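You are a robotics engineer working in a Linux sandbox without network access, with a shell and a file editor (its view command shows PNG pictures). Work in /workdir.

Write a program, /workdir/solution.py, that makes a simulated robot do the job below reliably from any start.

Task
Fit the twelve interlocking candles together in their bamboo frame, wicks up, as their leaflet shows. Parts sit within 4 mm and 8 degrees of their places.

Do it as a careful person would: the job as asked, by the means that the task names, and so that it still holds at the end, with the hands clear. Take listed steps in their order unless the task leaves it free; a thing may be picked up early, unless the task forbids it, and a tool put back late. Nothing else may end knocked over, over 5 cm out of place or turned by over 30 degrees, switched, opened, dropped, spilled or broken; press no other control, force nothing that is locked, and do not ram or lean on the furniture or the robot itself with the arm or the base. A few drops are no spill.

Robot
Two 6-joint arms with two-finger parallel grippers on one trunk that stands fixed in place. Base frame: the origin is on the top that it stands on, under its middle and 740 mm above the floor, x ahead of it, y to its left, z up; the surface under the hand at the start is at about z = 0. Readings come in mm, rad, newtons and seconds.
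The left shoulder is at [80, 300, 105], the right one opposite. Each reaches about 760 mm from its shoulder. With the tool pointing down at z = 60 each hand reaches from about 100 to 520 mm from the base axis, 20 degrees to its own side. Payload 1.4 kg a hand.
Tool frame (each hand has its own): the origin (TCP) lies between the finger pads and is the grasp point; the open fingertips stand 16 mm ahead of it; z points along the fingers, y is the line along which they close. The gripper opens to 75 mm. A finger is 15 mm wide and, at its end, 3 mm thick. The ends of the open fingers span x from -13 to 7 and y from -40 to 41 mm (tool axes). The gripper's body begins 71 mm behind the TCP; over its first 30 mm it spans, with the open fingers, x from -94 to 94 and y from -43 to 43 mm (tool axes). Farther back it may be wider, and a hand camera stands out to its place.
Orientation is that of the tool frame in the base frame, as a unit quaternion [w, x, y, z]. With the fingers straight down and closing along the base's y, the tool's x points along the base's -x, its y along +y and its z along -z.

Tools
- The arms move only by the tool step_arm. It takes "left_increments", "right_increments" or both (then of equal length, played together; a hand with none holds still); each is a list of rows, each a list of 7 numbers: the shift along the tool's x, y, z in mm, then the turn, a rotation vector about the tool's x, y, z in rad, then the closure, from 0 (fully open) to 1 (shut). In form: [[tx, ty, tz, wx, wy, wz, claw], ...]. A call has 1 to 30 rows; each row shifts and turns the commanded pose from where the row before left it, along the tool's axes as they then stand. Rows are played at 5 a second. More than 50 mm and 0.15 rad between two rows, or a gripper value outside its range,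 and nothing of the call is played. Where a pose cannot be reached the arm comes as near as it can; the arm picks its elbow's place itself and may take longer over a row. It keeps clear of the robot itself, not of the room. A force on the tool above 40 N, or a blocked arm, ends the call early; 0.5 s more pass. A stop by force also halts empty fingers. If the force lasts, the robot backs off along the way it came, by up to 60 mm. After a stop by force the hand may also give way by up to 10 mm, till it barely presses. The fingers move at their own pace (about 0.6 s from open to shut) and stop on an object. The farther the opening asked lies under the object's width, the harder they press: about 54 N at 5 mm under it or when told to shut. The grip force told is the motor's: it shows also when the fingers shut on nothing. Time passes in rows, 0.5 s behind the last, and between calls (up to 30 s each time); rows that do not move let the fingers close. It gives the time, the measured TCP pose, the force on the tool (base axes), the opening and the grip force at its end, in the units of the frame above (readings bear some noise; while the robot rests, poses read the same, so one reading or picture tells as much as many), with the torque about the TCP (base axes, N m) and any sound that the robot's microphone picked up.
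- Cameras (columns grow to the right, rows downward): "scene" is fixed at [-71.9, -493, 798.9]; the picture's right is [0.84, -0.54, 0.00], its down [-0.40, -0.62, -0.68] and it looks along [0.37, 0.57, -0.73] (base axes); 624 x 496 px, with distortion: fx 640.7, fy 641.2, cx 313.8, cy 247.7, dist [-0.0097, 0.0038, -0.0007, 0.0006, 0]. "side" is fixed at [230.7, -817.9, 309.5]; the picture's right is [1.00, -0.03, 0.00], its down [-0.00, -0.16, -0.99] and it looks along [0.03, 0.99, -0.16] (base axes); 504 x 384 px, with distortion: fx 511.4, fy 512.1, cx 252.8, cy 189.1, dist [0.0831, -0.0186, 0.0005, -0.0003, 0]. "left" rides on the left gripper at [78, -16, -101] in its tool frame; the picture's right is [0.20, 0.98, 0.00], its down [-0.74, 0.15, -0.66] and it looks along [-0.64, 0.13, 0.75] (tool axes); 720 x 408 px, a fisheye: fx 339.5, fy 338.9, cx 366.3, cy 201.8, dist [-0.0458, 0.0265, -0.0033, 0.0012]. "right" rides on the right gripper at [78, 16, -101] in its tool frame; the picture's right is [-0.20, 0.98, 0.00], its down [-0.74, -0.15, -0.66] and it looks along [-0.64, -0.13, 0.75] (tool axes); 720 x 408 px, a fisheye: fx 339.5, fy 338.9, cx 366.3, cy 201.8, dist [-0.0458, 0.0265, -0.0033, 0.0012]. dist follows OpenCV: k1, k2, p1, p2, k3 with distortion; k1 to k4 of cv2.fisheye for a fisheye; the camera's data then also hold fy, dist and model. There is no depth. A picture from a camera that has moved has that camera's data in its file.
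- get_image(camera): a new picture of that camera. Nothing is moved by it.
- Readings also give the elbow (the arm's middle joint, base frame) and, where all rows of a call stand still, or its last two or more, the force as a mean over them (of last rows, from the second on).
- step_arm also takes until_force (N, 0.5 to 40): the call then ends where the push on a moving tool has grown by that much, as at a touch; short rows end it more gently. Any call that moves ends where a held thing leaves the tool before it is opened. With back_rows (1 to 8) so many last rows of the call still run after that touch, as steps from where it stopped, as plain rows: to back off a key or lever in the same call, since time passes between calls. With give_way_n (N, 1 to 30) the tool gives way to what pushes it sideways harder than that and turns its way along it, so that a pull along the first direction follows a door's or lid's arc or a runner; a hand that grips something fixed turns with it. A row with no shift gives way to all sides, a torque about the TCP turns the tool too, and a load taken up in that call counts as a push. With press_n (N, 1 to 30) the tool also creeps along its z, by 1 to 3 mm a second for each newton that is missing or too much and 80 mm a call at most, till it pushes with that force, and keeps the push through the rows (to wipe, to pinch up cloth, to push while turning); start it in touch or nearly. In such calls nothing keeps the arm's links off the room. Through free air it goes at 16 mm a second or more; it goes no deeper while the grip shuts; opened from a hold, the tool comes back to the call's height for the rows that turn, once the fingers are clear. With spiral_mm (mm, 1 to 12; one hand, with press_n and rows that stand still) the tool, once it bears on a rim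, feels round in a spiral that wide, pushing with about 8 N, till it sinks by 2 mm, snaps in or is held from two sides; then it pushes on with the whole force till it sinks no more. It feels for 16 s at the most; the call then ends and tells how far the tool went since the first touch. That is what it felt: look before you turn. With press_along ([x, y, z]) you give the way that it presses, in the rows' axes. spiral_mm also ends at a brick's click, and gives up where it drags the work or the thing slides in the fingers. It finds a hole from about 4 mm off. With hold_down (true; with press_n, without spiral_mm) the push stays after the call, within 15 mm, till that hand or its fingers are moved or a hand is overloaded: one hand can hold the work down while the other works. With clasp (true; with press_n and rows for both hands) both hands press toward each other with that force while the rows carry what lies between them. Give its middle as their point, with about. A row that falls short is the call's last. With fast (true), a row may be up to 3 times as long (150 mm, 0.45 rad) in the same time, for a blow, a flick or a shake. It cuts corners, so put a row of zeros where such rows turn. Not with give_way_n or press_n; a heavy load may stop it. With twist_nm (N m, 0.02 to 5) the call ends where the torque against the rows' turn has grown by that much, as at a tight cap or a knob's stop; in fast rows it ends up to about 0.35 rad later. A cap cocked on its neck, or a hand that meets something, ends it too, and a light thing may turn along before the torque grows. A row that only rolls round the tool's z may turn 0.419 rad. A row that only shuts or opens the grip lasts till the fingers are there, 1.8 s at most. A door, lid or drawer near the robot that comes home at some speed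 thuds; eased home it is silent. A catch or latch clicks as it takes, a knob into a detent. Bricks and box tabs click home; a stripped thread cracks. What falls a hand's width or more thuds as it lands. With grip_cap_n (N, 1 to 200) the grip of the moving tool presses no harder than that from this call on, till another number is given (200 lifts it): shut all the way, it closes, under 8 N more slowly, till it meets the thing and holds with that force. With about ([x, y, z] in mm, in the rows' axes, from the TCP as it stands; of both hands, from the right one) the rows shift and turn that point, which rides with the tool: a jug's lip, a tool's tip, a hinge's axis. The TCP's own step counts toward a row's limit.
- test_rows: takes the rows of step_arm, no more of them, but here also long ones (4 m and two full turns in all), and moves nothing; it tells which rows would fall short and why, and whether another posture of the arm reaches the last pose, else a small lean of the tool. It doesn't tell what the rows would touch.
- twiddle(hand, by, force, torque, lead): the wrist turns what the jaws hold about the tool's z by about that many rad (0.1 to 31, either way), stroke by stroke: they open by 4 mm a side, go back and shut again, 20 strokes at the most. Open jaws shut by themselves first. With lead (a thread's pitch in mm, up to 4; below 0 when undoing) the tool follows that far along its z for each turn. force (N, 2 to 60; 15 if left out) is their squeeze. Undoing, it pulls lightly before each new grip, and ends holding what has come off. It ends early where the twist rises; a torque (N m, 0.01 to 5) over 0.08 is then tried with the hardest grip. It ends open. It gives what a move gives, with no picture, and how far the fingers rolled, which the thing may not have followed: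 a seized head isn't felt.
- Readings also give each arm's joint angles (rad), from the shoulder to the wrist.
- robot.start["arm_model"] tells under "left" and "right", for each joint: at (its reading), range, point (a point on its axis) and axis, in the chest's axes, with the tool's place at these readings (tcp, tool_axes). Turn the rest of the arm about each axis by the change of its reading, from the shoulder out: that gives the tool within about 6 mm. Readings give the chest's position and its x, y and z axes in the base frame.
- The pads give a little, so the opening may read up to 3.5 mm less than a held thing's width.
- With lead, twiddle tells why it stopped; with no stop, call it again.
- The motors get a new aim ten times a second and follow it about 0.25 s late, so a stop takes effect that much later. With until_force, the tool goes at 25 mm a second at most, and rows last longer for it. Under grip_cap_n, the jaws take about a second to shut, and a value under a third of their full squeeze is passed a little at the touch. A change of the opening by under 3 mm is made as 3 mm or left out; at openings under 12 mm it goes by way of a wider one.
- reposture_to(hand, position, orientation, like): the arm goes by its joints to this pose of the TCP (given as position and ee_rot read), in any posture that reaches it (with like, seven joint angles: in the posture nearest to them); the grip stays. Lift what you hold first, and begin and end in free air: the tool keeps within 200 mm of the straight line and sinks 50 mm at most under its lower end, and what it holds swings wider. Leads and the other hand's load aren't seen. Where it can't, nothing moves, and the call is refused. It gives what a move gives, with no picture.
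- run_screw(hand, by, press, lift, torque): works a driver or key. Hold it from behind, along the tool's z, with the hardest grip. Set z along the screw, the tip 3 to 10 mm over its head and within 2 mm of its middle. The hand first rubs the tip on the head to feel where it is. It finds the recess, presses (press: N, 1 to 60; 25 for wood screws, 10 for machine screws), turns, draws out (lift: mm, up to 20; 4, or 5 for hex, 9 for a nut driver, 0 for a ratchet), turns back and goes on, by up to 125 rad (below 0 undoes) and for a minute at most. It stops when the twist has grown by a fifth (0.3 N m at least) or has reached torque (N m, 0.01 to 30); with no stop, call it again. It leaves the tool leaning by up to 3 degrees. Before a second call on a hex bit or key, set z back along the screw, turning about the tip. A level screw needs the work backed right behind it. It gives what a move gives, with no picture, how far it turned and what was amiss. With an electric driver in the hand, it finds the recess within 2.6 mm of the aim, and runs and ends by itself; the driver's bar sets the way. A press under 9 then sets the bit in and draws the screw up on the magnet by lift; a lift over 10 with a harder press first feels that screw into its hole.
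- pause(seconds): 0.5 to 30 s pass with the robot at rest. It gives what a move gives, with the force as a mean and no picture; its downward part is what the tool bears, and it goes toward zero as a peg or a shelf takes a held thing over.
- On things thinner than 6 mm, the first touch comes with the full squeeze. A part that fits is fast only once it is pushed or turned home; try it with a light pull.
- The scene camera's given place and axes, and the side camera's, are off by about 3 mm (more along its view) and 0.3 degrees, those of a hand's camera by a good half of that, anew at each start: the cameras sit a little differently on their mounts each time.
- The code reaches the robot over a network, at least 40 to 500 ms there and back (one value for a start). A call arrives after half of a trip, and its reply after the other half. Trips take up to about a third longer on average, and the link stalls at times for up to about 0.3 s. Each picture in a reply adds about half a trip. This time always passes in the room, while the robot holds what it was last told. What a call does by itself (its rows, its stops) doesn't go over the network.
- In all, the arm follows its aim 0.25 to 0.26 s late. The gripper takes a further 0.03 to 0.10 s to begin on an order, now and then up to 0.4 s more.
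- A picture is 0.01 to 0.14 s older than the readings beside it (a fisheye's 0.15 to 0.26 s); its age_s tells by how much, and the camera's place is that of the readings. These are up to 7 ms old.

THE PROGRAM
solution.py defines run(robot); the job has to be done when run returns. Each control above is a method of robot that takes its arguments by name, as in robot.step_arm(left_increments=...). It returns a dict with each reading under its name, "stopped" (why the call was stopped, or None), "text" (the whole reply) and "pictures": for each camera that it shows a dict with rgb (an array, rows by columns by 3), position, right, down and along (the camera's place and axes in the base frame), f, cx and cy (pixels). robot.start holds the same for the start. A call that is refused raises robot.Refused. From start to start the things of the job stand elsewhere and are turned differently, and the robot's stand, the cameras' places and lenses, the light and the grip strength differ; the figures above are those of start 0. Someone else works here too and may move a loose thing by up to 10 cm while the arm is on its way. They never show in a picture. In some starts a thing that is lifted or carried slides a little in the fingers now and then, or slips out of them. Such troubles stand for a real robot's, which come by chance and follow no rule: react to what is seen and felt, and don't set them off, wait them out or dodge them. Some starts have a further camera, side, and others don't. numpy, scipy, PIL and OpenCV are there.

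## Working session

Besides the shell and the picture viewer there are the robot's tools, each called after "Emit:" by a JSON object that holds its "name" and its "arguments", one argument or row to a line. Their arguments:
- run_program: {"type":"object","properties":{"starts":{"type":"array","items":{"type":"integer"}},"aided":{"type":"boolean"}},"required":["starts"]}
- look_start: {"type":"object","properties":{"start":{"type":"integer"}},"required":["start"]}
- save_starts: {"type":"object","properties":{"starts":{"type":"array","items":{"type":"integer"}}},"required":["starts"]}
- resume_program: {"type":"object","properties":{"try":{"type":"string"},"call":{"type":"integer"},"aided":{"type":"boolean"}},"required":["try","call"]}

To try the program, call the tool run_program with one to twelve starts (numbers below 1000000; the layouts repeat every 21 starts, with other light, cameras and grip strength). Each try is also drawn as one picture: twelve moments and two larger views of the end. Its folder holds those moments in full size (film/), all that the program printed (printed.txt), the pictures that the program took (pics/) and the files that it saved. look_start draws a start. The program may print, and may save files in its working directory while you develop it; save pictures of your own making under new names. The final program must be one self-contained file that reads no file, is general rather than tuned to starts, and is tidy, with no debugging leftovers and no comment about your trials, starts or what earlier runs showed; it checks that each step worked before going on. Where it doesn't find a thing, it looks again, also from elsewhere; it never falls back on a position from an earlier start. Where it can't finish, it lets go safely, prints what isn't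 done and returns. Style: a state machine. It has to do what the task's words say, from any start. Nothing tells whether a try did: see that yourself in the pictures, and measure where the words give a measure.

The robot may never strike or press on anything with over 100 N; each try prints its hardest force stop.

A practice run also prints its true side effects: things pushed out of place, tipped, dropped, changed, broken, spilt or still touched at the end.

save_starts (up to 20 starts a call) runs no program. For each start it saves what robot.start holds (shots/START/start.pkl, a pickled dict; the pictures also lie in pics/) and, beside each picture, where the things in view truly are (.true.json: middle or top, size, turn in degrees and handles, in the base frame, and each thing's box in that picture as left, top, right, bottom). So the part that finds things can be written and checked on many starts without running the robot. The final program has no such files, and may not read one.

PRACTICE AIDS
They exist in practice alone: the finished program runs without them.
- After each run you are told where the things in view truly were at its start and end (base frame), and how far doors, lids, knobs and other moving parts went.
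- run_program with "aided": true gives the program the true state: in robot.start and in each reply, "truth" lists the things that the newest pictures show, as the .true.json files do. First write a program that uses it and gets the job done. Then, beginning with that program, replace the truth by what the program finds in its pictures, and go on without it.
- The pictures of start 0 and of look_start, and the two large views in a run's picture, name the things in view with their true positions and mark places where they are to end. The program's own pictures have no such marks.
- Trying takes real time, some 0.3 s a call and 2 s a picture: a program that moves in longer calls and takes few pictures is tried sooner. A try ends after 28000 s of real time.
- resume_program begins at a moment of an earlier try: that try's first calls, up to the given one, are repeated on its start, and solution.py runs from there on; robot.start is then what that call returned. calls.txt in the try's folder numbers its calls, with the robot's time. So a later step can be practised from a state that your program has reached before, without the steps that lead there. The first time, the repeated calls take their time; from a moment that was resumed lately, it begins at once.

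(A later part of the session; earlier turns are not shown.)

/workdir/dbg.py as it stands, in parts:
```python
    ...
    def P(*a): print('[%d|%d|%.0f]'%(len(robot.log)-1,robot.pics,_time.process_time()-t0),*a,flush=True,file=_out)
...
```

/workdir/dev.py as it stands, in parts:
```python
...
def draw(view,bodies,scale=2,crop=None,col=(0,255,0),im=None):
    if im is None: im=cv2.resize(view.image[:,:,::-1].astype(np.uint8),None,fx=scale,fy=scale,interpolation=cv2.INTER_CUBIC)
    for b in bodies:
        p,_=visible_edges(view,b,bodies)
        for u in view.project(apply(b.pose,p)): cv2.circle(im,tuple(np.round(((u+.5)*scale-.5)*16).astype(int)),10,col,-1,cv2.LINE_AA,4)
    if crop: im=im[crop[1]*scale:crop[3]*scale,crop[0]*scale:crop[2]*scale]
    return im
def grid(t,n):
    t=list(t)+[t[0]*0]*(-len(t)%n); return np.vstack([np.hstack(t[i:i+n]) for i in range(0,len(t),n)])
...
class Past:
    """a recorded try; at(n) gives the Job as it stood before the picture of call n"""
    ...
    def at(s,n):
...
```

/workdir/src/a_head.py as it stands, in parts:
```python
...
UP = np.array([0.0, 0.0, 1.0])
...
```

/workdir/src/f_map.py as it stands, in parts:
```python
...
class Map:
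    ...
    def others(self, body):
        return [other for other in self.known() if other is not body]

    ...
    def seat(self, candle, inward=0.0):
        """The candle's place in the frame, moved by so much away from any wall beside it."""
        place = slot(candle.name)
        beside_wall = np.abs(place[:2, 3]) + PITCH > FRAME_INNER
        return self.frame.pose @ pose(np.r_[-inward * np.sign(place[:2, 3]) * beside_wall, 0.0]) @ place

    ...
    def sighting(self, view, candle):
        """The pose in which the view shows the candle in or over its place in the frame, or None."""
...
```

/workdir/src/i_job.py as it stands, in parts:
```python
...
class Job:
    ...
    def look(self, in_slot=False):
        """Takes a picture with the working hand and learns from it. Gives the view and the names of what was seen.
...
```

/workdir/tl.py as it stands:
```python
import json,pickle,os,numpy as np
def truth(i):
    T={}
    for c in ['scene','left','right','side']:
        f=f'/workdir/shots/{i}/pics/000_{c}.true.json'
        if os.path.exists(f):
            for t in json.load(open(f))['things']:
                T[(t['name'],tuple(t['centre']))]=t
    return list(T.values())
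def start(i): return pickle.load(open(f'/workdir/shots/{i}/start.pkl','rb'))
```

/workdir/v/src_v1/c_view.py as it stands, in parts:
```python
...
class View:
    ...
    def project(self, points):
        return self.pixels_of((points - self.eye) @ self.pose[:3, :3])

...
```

Emit:
{"name": "run_program", "arguments": {
  "starts": [0,2,4,6,8,12,13,16],
  "aided": true
}}

```text
start 0: the program ran to its end; ended at 469 s after 216 calls; force stops 0; side effects: none; picture: runs/014_start0/film.png
truly, at the start (base frame, mm): bamboo candle frame middle [321.0, -19.0, 13.0], turned 92.0 degrees; yellow interlocking candle middle [455.0, 35.0, 17.0], turned 72.0 degrees; white interlocking candle middle [400.0, -164.0, 17.0], turned -145.0 degrees; grey interlocking candle middle [235.0, 124.0, 17.0], turned 155.0 degrees; purple interlocking candle middle [120.0, -115.0, 17.0], turned -160.0 degrees; teal interlocking candle middle [190.0, -85.0, 17.0], turned -178.0 degrees; pink interlocking candle middle [342.0, 191.0, 17.0], turned 176.0 degrees; green interlocking candle middle [452.0, 352.0, 17.0], turned -173.0 degrees; orange interlocking candle middle [486.0, -48.0, 17.0], turned 144.0 degrees; blue interlocking candle middle [183.0, 22.0, 17.0], turned 71.0 degrees; brown interlocking candle middle [485.0, 204.0, 17.0], turned -13.0 degrees; red interlocking candle middle [200.0, 231.0, 17.0], turned -45.0 degrees; black interlocking candle middle [230.0, 348.0, 17.0], turned 120.0 degrees; corner post middle [390.0, -290.0, 55.0], turned -90.0 degrees; corner post middle [440.0, -290.0, 55.0], turned -90.0 degrees; corner post middle [390.0, -240.0, 55.0], turned -90.0 degrees
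truly, at the end (base frame, mm): bamboo candle frame middle [321.0, -19.0, 13.0], turned 92.0 degrees; yellow interlocking candle middle [294.0, -69.0, 31.0], turned 93.0 degrees; white interlocking candle middle [286.0, -34.0, 31.0], turned 93.0 degrees; grey interlocking candle middle [290.0, -3.0, 31.0], turned 94.0 degrees; purple interlocking candle middle [288.0, 28.0, 31.0], turned 94.0 degrees; teal interlocking candle middle [324.0, -74.0, 31.0], turned 92.0 degrees; pink interlocking candle middle [323.0, -43.0, 31.0], turned 94.0 degrees; green interlocking candle middle [326.0, -2.0, 31.0], turned 93.0 degrees; orange interlocking candle middle [486.0, -48.0, 17.0], turned 144.0 degrees; blue interlocking candle middle [183.0, 22.0, 17.0], turned 71.0 degrees; brown interlocking candle middle [485.0, 204.0, 17.0], turned -13.0 degrees; red interlocking candle middle [200.0, 231.0, 17.0], turned -45.0 degrees; black interlocking candle middle [230.0, 348.0, 17.0], turned 120.0 degrees; smooth mould wall middle [226.0, -265.0, 48.0], turned -90.0 degrees; smooth mould wall middle [264.0, -265.0, 48.0], turned -90.0 degrees; fluted mould wall middle [302.0, -265.0, 48.0], turned -90.0 degrees
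A move ended early: right hand out of reach, approached as far as the arm can
A move ended early: right hand out of reach, approached as far as the arm can
Not done (too many tries to seat the green candle). Not in the frame: green, orange, blue, brown, red, black.
real 690 placed 6 | recover:grey@75 press:grey@95 recover:pink@138 press:green@175 press:green@180 press:green@185 press:green@190 press:green@195 press:green@200 press:green@205 press:green@210 abandon:green@215

start 2: the program ran to its end; ended at 656 s after 312 calls; force stops 0; side effects: none; picture: runs/014_start2/film.png
truly, at the start (base frame, mm): bamboo candle frame middle [331.0, 105.0, 13.0], turned -92.0 degrees; yellow interlocking candle middle [148.0, 39.0, 17.0], turned -40.0 degrees; white interlocking candle middle [482.0, -111.0, 17.0], turned -46.0 degrees; grey interlocking candle middle [433.0, 341.0, 17.0], turned 63.0 degrees; purple interlocking candle middle [268.0, -24.0, 17.0], turned -169.0 degrees; teal interlocking candle middle [389.0, -77.0, 17.0], turned 154.0 degrees; pink interlocking candle middle [129.0, 140.0, 17.0], turned -79.0 degrees; green interlocking candle middle [449.0, 87.0, 17.0], turned -109.0 degrees; orange interlocking candle middle [563.0, -184.0, 17.0], turned 46.0 degrees; blue interlocking candle middle [144.0, -147.0, 17.0], turned -170.0 degrees; brown interlocking candle middle [380.0, -144.0, 17.0], turned 168.0 degrees; red interlocking candle middle [422.0, 242.0, 17.0], turned 26.0 degrees; black interlocking candle middle [240.0, 287.0, 17.0], turned 173.0 degrees; corner post middle [390.0, -290.0, 55.0], turned -90.0 degrees; corner post middle [440.0, -290.0, 55.0], turned -90.0 degrees; corner post middle [390.0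, -240.0, 55.0], turned -90.0 degrees
truly, at the end (base frame, mm): bamboo candle frame middle [331.0, 105.0, 13.0], turned -92.0 degrees; yellow interlocking candle middle [364.0, 154.0, 31.0], turned -92.0 degrees; white interlocking candle middle [368.0, 116.0, 31.0], turned -92.0 degrees; grey interlocking candle middle [362.0, 86.0, 31.0], turned -92.0 degrees; purple interlocking candle middle [360.0, 55.0, 31.0], turned -93.0 degrees; teal interlocking candle middle [334.0, 159.0, 31.0], turned -92.0 degrees; pink interlocking candle middle [333.0, 129.0, 31.0], turned -94.0 degrees; green interlocking candle middle [326.0, 89.0, 31.0], turned -94.0 degrees; orange interlocking candle middle [329.0, 53.0, 31.0], turned -95.0 degrees; blue interlocking candle middle [303.0, 156.0, 31.0], turned -92.0 degrees; brown interlocking candle middle [296.0, 126.0, 31.0], turned -92.0 degrees; red interlocking candle middle [294.0, 91.0, 31.0], turned -92.0 degrees; black interlocking candle middle [298.0, 55.0, 31.0], turned -92.0 degrees; smooth mould wall middle [226.0, -265.0, 48.0], turned -90.0 degrees; smooth mould wall middle [264.0, -265.0, 48.0], turned -90.0 degrees; fluted mould wall middle [302.0, -265.0, 48.0], turned -90.0 degrees
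Not done (too many tries to seat the black candle). Not in the frame: black.
real 968 placed 11 | press:brown@230 press:black@271 press:black@276 press:black@281 press:black@286 press:black@291 press:black@296 press:black@301 press:black@306 abandon:black@311

start 4: the program ran to its end; ended at 488 s after 237 calls; force stops 0; side effects: none; picture: runs/014_start4/film.png
truly, at the start (base frame, mm): bamboo candle frame middle [355.0, 209.0, 13.0], turned -96.0 degrees; yellow interlocking candle middle [225.0, 106.0, 17.0], turned 97.0 degrees; white interlocking candle middle [392.0, -55.0, 17.0], turned -129.0 degrees; grey interlocking candle middle [303.0, 451.0, 17.0], turned -6.0 degrees; purple interlocking candle middle [305.0, 58.0, 17.0], turned -150.0 degrees; teal interlocking candle middle [391.0, 46.0, 17.0], turned 111.0 degrees; pink interlocking candle middle [151.0, 236.0, 17.0], turned -121.0 degrees; green interlocking candle middle [186.0, 439.0, 17.0], turned 171.0 degrees; orange interlocking candle middle [214.0, -2.0, 17.0], turned -119.0 degrees; blue interlocking candle middle [70.0, 112.0, 17.0], turned 55.0 degrees; brown interlocking candle middle [148.0, 125.0, 17.0], turned -105.0 degrees; red interlocking candle middle [295.0, 357.0, 17.0], turned 114.0 degrees; black interlocking candle middle [450.0, 358.0, 17.0], turned 166.0 degrees; wick pin middle [415.0, -242.0, 64.0], turned 90.0 degrees; corner post middle [390.0, -190.0, 55.0], turned -90.0 degrees; corner post middle [440.0, -190.0, 55.0], turned -90.0 degrees
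truly, at the end (base frame, mm): bamboo candle frame middle [355.0, 209.0, 13.0], turned -96.0 degrees; yellow interlocking candle middle [391.0, 253.0, 31.0], turned -96.0 degrees; white interlocking candle middle [392.0, 217.0, 31.0], turned -97.0 degrees; grey interlocking candle middle [382.0, 187.0, 31.0], turned -97.0 degrees; purple interlocking candle middle [379.0, 157.0, 31.0], turned -96.0 degrees; teal interlocking candle middle [360.0, 261.0, 31.0], turned -96.0 degrees; pink interlocking candle middle [356.0, 232.0, 31.0], turned -96.0 degrees; green interlocking candle middle [347.0, 191.0, 31.0], turned -96.0 degrees; orange interlocking candle middle [214.0, -2.0, 17.0], turned -119.0 degrees; blue interlocking candle middle [70.0, 112.0, 17.0], turned 55.0 degrees; brown interlocking candle middle [148.0, 125.0, 17.0], turned -105.0 degrees; red interlocking candle middle [295.0, 357.0, 17.0], turned 114.0 degrees; black interlocking candle middle [450.0, 358.0, 17.0], turned 166.0 degrees; smooth mould wall middle [226.0, -165.0, 48.0], turned -90.0 degrees; smooth mould wall middle [264.0, -165.0, 48.0], turned -90.0 degrees; fluted mould wall middle [302.0, -165.0, 48.0], turned -90.0 degrees
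A move ended early: left hand out of reach, approached as far as the arm can
A move ended early: left hand out of reach, approached as far as the arm can
A move ended early: left hand out of reach, approached as far as the arm can
A move ended early: left hand out of reach, approached as far as the arm can
Not done (too many tries to seat the green candle). Not in the frame: green, orange, blue, brown, red, black.
real 718 placed 6 | press:grey@81 recover:pink@129 recover:pink@136 recover:pink@143 recover:pink@149 press:green@196 press:green@201 press:green@206 press:green@211 press:green@216 press:green@221 press:green@226 press:green@231 abandon:green@236

start 6: the program ran to its end; ended at 537 s after 277 calls; force stops 0; side effects: none; picture: runs/014_start6/film.png
truly, at the start (base frame, mm): bamboo candle frame middle [414.0, 91.0, 13.0], turned -81.0 degrees; yellow interlocking candle middle [261.0, -21.0, 17.0], turned -179.0 degrees; white interlocking candle middle [271.0, 118.0, 17.0], turned -15.0 degrees; grey interlocking candle middle [194.0, 97.0, 17.0], turned 52.0 degrees; purple interlocking candle middle [354.0, -61.0, 17.0], turned -53.0 degrees; teal interlocking candle middle [157.0, -22.0, 17.0], turned 173.0 degrees; pink interlocking candle middle [353.0, 252.0, 17.0], turned 68.0 degrees; green interlocking candle middle [439.0, 376.0, 17.0], turned 122.0 degrees; orange interlocking candle middle [472.0, -71.0, 17.0], turned 90.0 degrees; blue interlocking candle middle [235.0, -116.0, 17.0], turned 132.0 degrees; brown interlocking candle middle [291.0, 47.0, 17.0], turned 152.0 degrees; red interlocking candle middle [210.0, 327.0, 17.0], turned -17.0 degrees; black interlocking candle middle [443.0, 266.0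, 17.0], turned -28.0 degrees; corner post middle [390.0, -290.0, 55.0], turned -90.0 degrees; corner post middle [440.0, -290.0, 55.0], turned -90.0 degrees; corner post middle [390.0, -240.0, 55.0], turned -90.0 degrees
truly, at the end (base frame, mm): bamboo candle frame middle [414.0, 91.0, 13.0], turned -81.0 degrees; yellow interlocking candle middle [436.0, 142.0, 31.0], turned -82.0 degrees; white interlocking candle middle [448.0, 107.0, 31.0], turned -81.0 degrees; grey interlocking candle middle [447.0, 77.0, 31.0], turned -81.0 degrees; purple interlocking candle middle [451.0, 47.0, 31.0], turned -81.0 degrees; teal interlocking candle middle [405.0, 144.0, 31.0], turned -83.0 degrees; pink interlocking candle middle [410.0, 113.0, 31.0], turned -82.0 degrees; green interlocking candle middle [411.0, 72.0, 31.0], turned -83.0 degrees; orange interlocking candle middle [422.0, 38.0, 31.0], turned -82.0 degrees; blue interlocking candle middle [375.0, 135.0, 31.0], turned -80.0 degrees; brown interlocking candle middle [375.0, 104.0, 31.0], turned -82.0 degrees; red interlocking candle middle [381.0, 68.0, 31.0], turned -82.0 degrees; black interlocking candle middle [392.0, 33.0, 31.0], turned -82.0 degrees; smooth mould wall middle [226.0, -265.0, 48.0], turned -90.0 degrees; smooth mould wall middle [264.0, -265.0, 48.0], turned -90.0 degrees; fluted mould wall middle [302.0, -265.0, 48.0], turned -90.0 degrees
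All twelve candles stand in the frame.
real 820 placed 12 |

start 8: the program ran to its end; ended at 547 s after 281 calls; force stops 0; side effects: none; picture: runs/014_start8/film.png
truly, at the start (base frame, mm): bamboo candle frame middle [409.0, 78.0, 13.0], turned -80.0 degrees; yellow interlocking candle middle [151.0, 329.0, 17.0], turned 66.0 degrees; white interlocking candle middle [447.0, -92.0, 17.0], turned -32.0 degrees; grey interlocking candle middle [415.0, 218.0, 17.0], turned -92.0 degrees; purple interlocking candle middle [232.0, -45.0, 17.0], turned -71.0 degrees; teal interlocking candle middle [297.0, -113.0, 17.0], turned -84.0 degrees; pink interlocking candle middle [145.0, 115.0, 17.0], turned 174.0 degrees; green interlocking candle middle [326.0, 355.0, 17.0], turned -148.0 degrees; orange interlocking candle middle [281.0, 136.0, 17.0], turned -115.0 degrees; blue interlocking candle middle [256.0, 56.0, 17.0], turned -57.0 degrees; brown interlocking candle middle [138.0, -141.0, 17.0], turned 54.0 degrees; red interlocking candle middle [342.0, 218.0, 17.0], turned -22.0 degrees; black interlocking candle middle [250.0, 233.0, 17.0], turned 85.0 degrees; corner post middle [390.0, -290.0, 55.0], turned -90.0 degrees; corner post middle [440.0, -290.0, 55.0], turned -90.0 degrees; corner post middle [390.0, -240.0, 55.0], turned -90.0 degrees
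truly, at the end (base frame, mm): bamboo candle frame middle [409.0, 78.0, 13.0], turned -80.0 degrees; yellow interlocking candle middle [430.0, 130.0, 31.0], turned -80.0 degrees; white interlocking candle middle [442.0, 96.0, 31.0], turned -80.0 degrees; grey interlocking candle middle [441.0, 65.0, 31.0], turned -79.0 degrees; purple interlocking candle middle [448.0, 35.0, 31.0], turned -79.0 degrees; teal interlocking candle middle [400.0, 129.0, 31.0], turned -80.0 degrees; pink interlocking candle middle [404.0, 100.0, 31.0], turned -81.0 degrees; green interlocking candle middle [406.0, 59.0, 31.0], turned -80.0 degrees; orange interlocking candle middle [418.0, 25.0, 31.0], turned -79.0 degrees; blue interlocking candle middle [370.0, 120.0, 31.0], turned -81.0 degrees; brown interlocking candle middle [370.0, 89.0, 31.0], turned -81.0 degrees; red interlocking candle middle [342.0, 218.0, 17.0], turned -22.0 degrees; black interlocking candle middle [250.0, 233.0, 17.0], turned 85.0 degrees; smooth mould wall middle [226.0, -265.0, 48.0], turned -90.0 degrees; smooth mould wall middle [264.0, -265.0, 48.0], turned -90.0 degrees; fluted mould wall middle [302.0, -265.0, 48.0], turned -90.0 degrees
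Not done (too many tries to seat the brown candle). Not in the frame: brown, red, black.
real 844 placed 9 | press:brown@240 press:brown@245 press:brown@250 press:brown@255 press:brown@260 press:brown@265 press:brown@270 press:brown@275 abandon:brown@280

start 12: the program ran to its end; ended at 780 s after 350 calls; force stops 0; side effects: none; picture: runs/014_start12/film.png
truly, at the start (base frame, mm): bamboo candle frame middle [320.0, 90.0, 13.0], turned -90.0 degrees; yellow interlocking candle middle [331.0, 343.0, 17.0], turned -164.0 degrees; white interlocking candle middle [179.0, 106.0, 17.0], turned -131.0 degrees; grey interlocking candle middle [444.0, 296.0, 17.0], turned 24.0 degrees; purple interlocking candle middle [350.0, 222.0, 17.0], turned 112.0 degrees; teal interlocking candle middle [438.0, -31.0, 17.0], turned -13.0 degrees; pink interlocking candle middle [233.0, 221.0, 17.0], turned 108.0 degrees; green interlocking candle middle [497.0, 390.0, 17.0], turned 8.0 degrees; orange interlocking candle middle [136.0, -34.0, 17.0], turned -175.0 degrees; blue interlocking candle middle [322.0, -96.0, 17.0], turned -118.0 degrees; brown interlocking candle middle [472.0, 137.0, 17.0], turned 24.0 degrees; red interlocking candle middle [303.0, 409.0, 17.0], turned 2.0 degrees; black interlocking candle middle [222.0, 363.0, 17.0], turned 26.0 degrees; corner post middle [390.0, -290.0, 55.0], turned -90.0 degrees; corner post middle [440.0, -290.0, 55.0], turned -90.0 degrees; corner post middle [390.0, -240.0, 55.0], turned -90.0 degrees
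truly, at the end (base frame, mm): bamboo candle frame middle [320.0, 90.0, 13.0], turned -90.0 degrees; yellow interlocking candle middle [351.0, 138.0, 31.0], turned -90.0 degrees; white interlocking candle middle [357.0, 102.0, 31.0], turned -89.0 degrees; grey interlocking candle middle [352.0, 72.0, 31.0], turned -90.0 degrees; purple interlocking candle middle [352.0, 41.0, 31.0], turned -90.0 degrees; teal interlocking candle middle [321.0, 143.0, 31.0], turned -90.0 degrees; pink interlocking candle middle [321.0, 112.0, 31.0], turned -88.0 degrees; green interlocking candle middle [316.0, 71.0, 31.0], turned -90.0 degrees; orange interlocking candle middle [322.0, 36.0, 31.0], turned -90.0 degrees; blue interlocking candle middle [290.0, 137.0, 31.0], turned -90.0 degrees; brown interlocking candle middle [284.0, 107.0, 31.0], turned -90.0 degrees; red interlocking candle middle [284.0, 72.0, 31.0], turned -90.0 degrees; black interlocking candle middle [290.0, 36.0, 31.0], turned -90.0 degrees; smooth mould wall middle [226.0, -265.0, 48.0], turned -90.0 degrees; smooth mould wall middle [264.0, -265.0, 48.0], turned -90.0 degrees; fluted mould wall middle [302.0, -265.0, 48.0], turned -90.0 degrees
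Not done (too many tries to seat the brown candle). Not in the frame: brown.
real 1018 placed 11 | slide@154 press:brown@225 press:green@298 press:brown@314 press:brown@319 press:brown@324 press:brown@329 press:brown@334 press:brown@339 press:brown@344 abandon:brown@349

start 13: the program ran to its end; ended at 663 s after 338 calls; force stops 0; side effects: none; picture: runs/014_start13/film.png
truly, at the start (base frame, mm): bamboo candle frame middle [343.0, 86.0, 13.0], turned -91.0 degrees; yellow interlocking candle middle [158.0, 296.0, 17.0], turned 2.0 degrees; white interlocking candle middle [476.0, -1.0, 17.0], turned 76.0 degrees; grey interlocking candle middle [519.0, 296.0, 17.0], turned -83.0 degrees; purple interlocking candle middle [124.0, -134.0, 17.0], turned -9.0 degrees; teal interlocking candle middle [245.0, -171.0, 17.0], turned -103.0 degrees; pink interlocking candle middle [296.0, 222.0, 17.0], turned 75.0 degrees; green interlocking candle middle [285.0, 403.0, 17.0], turned -23.0 degrees; orange interlocking candle middle [344.0, -55.0, 17.0], turned 47.0 degrees; blue interlocking candle middle [325.0, -127.0, 17.0], turned 66.0 degrees; brown interlocking candle middle [460.0, 117.0, 17.0], turned -127.0 degrees; red interlocking candle middle [147.0, -6.0, 17.0], turned -100.0 degrees; black interlocking candle middle [556.0, 363.0, 17.0], turned 123.0 degrees; corner post middle [390.0, -290.0, 55.0], turned -90.0 degrees; corner post middle [440.0, -290.0, 55.0], turned -90.0 degrees; corner post middle [390.0, -240.0, 55.0], turned -90.0 degrees
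truly, at the end (base frame, mm): bamboo candle frame middle [343.0, 86.0, 13.0], turned -91.0 degrees; yellow interlocking candle middle [374.0, 133.0, 31.0], turned -92.0 degrees; white interlocking candle middle [379.0, 97.0, 31.0], turned -91.0 degrees; grey interlocking candle middle [374.0, 67.0, 31.0], turned -91.0 degrees; purple interlocking candle middle [373.0, 37.0, 31.0], turned -91.0 degrees; teal interlocking candle middle [344.0, 139.0, 31.0], turned -93.0 degrees; pink interlocking candle middle [344.0, 108.0, 31.0], turned -91.0 degrees; green interlocking candle middle [338.0, 68.0, 31.0], turned -91.0 degrees; orange interlocking candle middle [343.0, 32.0, 31.0], turned -91.0 degrees; blue interlocking candle middle [313.0, 136.0, 31.0], turned -91.0 degrees; brown interlocking candle middle [308.0, 105.0, 31.0], turned -91.0 degrees; red interlocking candle middle [307.0, 69.0, 31.0], turned -91.0 degrees; black interlocking candle middle [312.0, 32.0, 31.0], turned -91.0 degrees; smooth mould wall middle [226.0, -265.0, 48.0], turned -90.0 degrees; smooth mould wall middle [264.0, -265.0, 48.0], turned -90.0 degrees; fluted mould wall middle [302.0, -265.0, 48.0], turned -90.0 degrees
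Not done (too many tries to seat the black candle). Not in the frame: black.
real 972 placed 11 | press:black@297 press:black@302 press:black@307 press:black@312 press:black@317 press:black@322 press:black@327 press:black@332 abandon:black@337

start 16: the program ran to its end; ended at 493 s after 221 calls; force stops 0; side effects: none; picture: runs/014_start16/film.png
truly, at the start (base frame, mm): bamboo candle frame middle [276.0, 58.0, 13.0], turned -179.0 degrees; yellow interlocking candle middle [107.0, 78.0, 17.0], turned 120.0 degrees; white interlocking candle middle [398.0, -51.0, 17.0], turned 21.0 degrees; grey interlocking candle middle [429.0, 326.0, 17.0], turned -67.0 degrees; purple interlocking candle middle [443.0, 39.0, 17.0], turned 144.0 degrees; teal interlocking candle middle [383.0, -139.0, 17.0], turned -59.0 degrees; pink interlocking candle middle [385.0, 202.0, 17.0], turned -5.0 degrees; green interlocking candle middle [319.0, 332.0, 17.0], turned -118.0 degrees; orange interlocking candle middle [142.0, -4.0, 17.0], turned 15.0 degrees; blue interlocking candle middle [110.0, -148.0, 17.0], turned 21.0 degrees; brown interlocking candle middle [271.0, 169.0, 17.0], turned 63.0 degrees; red interlocking candle middle [234.0, 392.0, 17.0], turned -160.0 degrees; black interlocking candle middle [212.0, 321.0, 17.0], turned 84.0 degrees; corner post middle [390.0, -290.0, 55.0], turned -90.0 degrees; corner post middle [440.0, -290.0, 55.0], turned -90.0 degrees; corner post middle [390.0, -240.0, 55.0], turned -90.0 degrees
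truly, at the end (base frame, mm): bamboo candle frame middle [276.0, 58.0, 13.0], turned -179.0 degrees; yellow interlocking candle middle [324.0, 28.0, 31.0], turned -179.0 degrees; white interlocking candle middle [288.0, 22.0, 31.0], turned -179.0 degrees; grey interlocking candle middle [258.0, 27.0, 31.0], turned -179.0 degrees; purple interlocking candle middle [228.0, 26.0, 31.0], turned -180.0 degrees; teal interlocking candle middle [328.0, 58.0, 31.0], turned -179.0 degrees; pink interlocking candle middle [298.0, 58.0, 31.0], turned -179.0 degrees; green interlocking candle middle [257.0, 62.0, 31.0], turned -179.0 degrees; orange interlocking candle middle [142.0, -4.0, 17.0], turned 15.0 degrees; blue interlocking candle middle [110.0, -148.0, 17.0], turned 21.0 degrees; brown interlocking candle middle [271.0, 169.0, 17.0], turned 63.0 degrees; red interlocking candle middle [234.0, 392.0, 17.0], turned -160.0 degrees; black interlocking candle middle [212.0, 321.0, 17.0], turned 84.0 degrees; smooth mould wall middle [226.0, -265.0, 48.0], turned -90.0 degrees; smooth mould wall middle [264.0, -265.0, 48.0], turned -90.0 degrees; fluted mould wall middle [302.0, -265.0, 48.0], turned -90.0 degrees
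Not done (too many tries to seat the green candle). Not in the frame: green, orange, blue, brown, red, black.
real 709 placed 6 | put_aside:white@52 press:green@180 press:green@185 press:green@190 press:green@195 press:green@200 press:green@205 press:green@210 press:green@215 abandon:green@220
```

```bash
cd /workdir; for s in 0 2 4 6 8 12 13 16; do echo "== $s"; grep -h judge runs/014_start$s/trace.txt | sed 's/.*judge//' | tr -d '[]' | awk '{printf "%s z%.1f t%.1f | ",substr($1,1,3),$4,$6}'; echo; done; export OMP_NUM_THREADS=1; cat > t24.py <<'E'
from dev import *
ims=[]
for spec in sys.argv[1:]:
    run,n=spec.split(':'); n=int(n); P=Past(run); n=max(k for k in P.snaps if k<=n); J=P.at(n); v,seen=J.look(in_slot=True); w=J.world.sighting(v,J.candle)
    c=v.project(J.world.seat(J.candle)[:3,3]+25*UP).astype(int); c=np.clip(c,(90,90),(630,318)); crop=(c[0]-90,c[1]-90,c[0]+90,c[1]+90)
    v.image=np.clip((v.image/255)**.6*255,0,255)
    raw=draw(v,[],3,crop); im=draw(v,J.world.others(J.candle)+[J.candle.at(w)],3,crop); ims+=[raw,im]
cv2.imwrite('v/a.png',grid(ims,4)[:,:,:]); 
E
python3 t24.py 014_start0:175 014_start2:271 014_start8:240 014_start13:297
```

```text
== 0
yel z0.6 t0.4 | whi z1.2 t0.5 | gre z2.5 t1.2 | gre z0.5 t1.1 | pur z1.3 t0.6 | tea z0.2 t0.7 | pin z0.1 t0.1 | gre z3.4 t0.2 | gre z3.7 t0.4 | gre z3.6 t0.5 | gre z3.9 t0.2 | gre z3.8 t0.6 | gre z3.6 t0.6 | gre z3.6 t0.5 | gre z2.7 t0.7 | gre z2.4 t0.8 | 
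== 2
yel z0.9 t0.8 | whi z-0.0 t0.8 | gre z0.9 t0.3 | pur z0.6 t0.0 | tea z0.4 t0.6 | pin z-0.0 t0.7 | gre z0.9 t1.4 | ora z-0.6 t0.6 | blu z0.7 t0.4 | bro z3.0 t1.7 | bro z-0.3 t1.0 | red z-0.1 t0.4 | bla z5.7 t0.3 | bla z5.8 t0.2 | bla z6.2 t0.6 | bla z5.8 t0.2 | bla z6.1 t0.5 | bla z6.1 t0.1 | bla z6.2 t0.3 | bla z6.1 t0.8 | bla z5.3 t0.6 | 
== 4
yel z0.3 t0.7 | whi z0.2 t0.6 | gre z2.5 t1.3 | gre z2.1 t1.3 | pur z0.4 t1.6 | tea z-0.5 t0.7 | pin z-0.5 t0.3 | gre z3.2 t1.7 | gre z2.9 t1.1 | gre z3.4 t1.2 | gre z3.5 t1.5 | gre z3.4 t1.2 | gre z3.3 t1.1 | gre z3.1 t1.1 | gre z3.4 t1.2 | gre z3.3 t1.0 | 
== 6
yel z0.7 t0.2 | whi z0.9 t0.9 | gre z0.9 t1.9 | pur z0.3 t1.2 | tea z0.4 t0.2 | pin z-0.5 t0.8 | gre z1.2 t1.9 | ora z0.1 t0.3 | blu z1.1 t1.6 | bro z2.0 t2.6 | red z0.4 t0.6 | bla z1.3 t1.2 | 
== 8
yel z0.8 t1.0 | whi z0.3 t0.1 | gre z0.1 t0.6 | pur z0.2 t1.3 | tea z0.0 t0.4 | pin z-0.2 t1.0 | gre z1.1 t0.8 | ora z0.5 t1.2 | blu z0.9 t1.3 | bro z5.4 t2.7 | bro z4.5 t2.0 | bro z4.5 t1.9 | bro z5.4 t2.0 | bro z5.6 t2.6 | bro z5.8 t2.5 | bro z4.8 t1.9 | bro z2.9 t0.5 | bro z6.0 t2.5 | 
== 12
yel z1.2 t0.3 | whi z1.6 t1.0 | gre z1.3 t1.0 | pur z0.7 t1.4 | tea z1.1 t0.5 | pin z0.5 t0.8 | gre z0.0 t0.8 | ora z-0.1 t0.6 | blu z1.7 t0.8 | bro z2.4 t0.8 | bro z2.1 t1.2 | red z-0.3 t0.5 | bla z1.6 t1.4 | gre z5.4 t2.4 | gre z0.0 t2.0 | bro z2.8 t1.3 | bro z3.0 t0.9 | bro z4.1 t2.3 | bro z4.7 t1.8 | bro z3.8 t2.3 | bro z4.1 t2.0 | bro z3.7 t2.3 | bro z3.5 t2.5 | 
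== 13
yel z0.7 t0.3 | whi z0.9 t1.2 | gre z0.2 t0.9 | pur z0.5 t0.2 | tea z0.3 t0.2 | pin z0.2 t0.5 | gre z1.4 t1.5 | ora z1.0 t1.4 | blu z1.0 t1.1 | bro z0.9 t0.9 | red z0.6 t0.8 | bla z4.6 t1.3 | bla z4.9 t0.9 | bla z5.1 t0.9 | bla z5.4 t1.3 | bla z4.7 t1.1 | bla z4.8 t0.8 | bla z5.3 t0.9 | bla z5.0 t0.8 | bla z5.3 t0.6 | 
== 16
yel z1.0 t0.2 | whi z0.6 t0.4 | gre z1.9 t2.3 | pur z-0.0 t0.3 | tea z0.2 t0.4 | pin z1.2 t0.3 | gre z3.6 t0.8 | gre z4.0 t0.8 | gre z3.9 t0.8 | gre z3.8 t0.7 | gre z4.0 t0.9 | gre z4.2 t0.7 | gre z4.0 t0.8 | gre z4.1 t0.8 | gre z4.2 t1.0 | 
```

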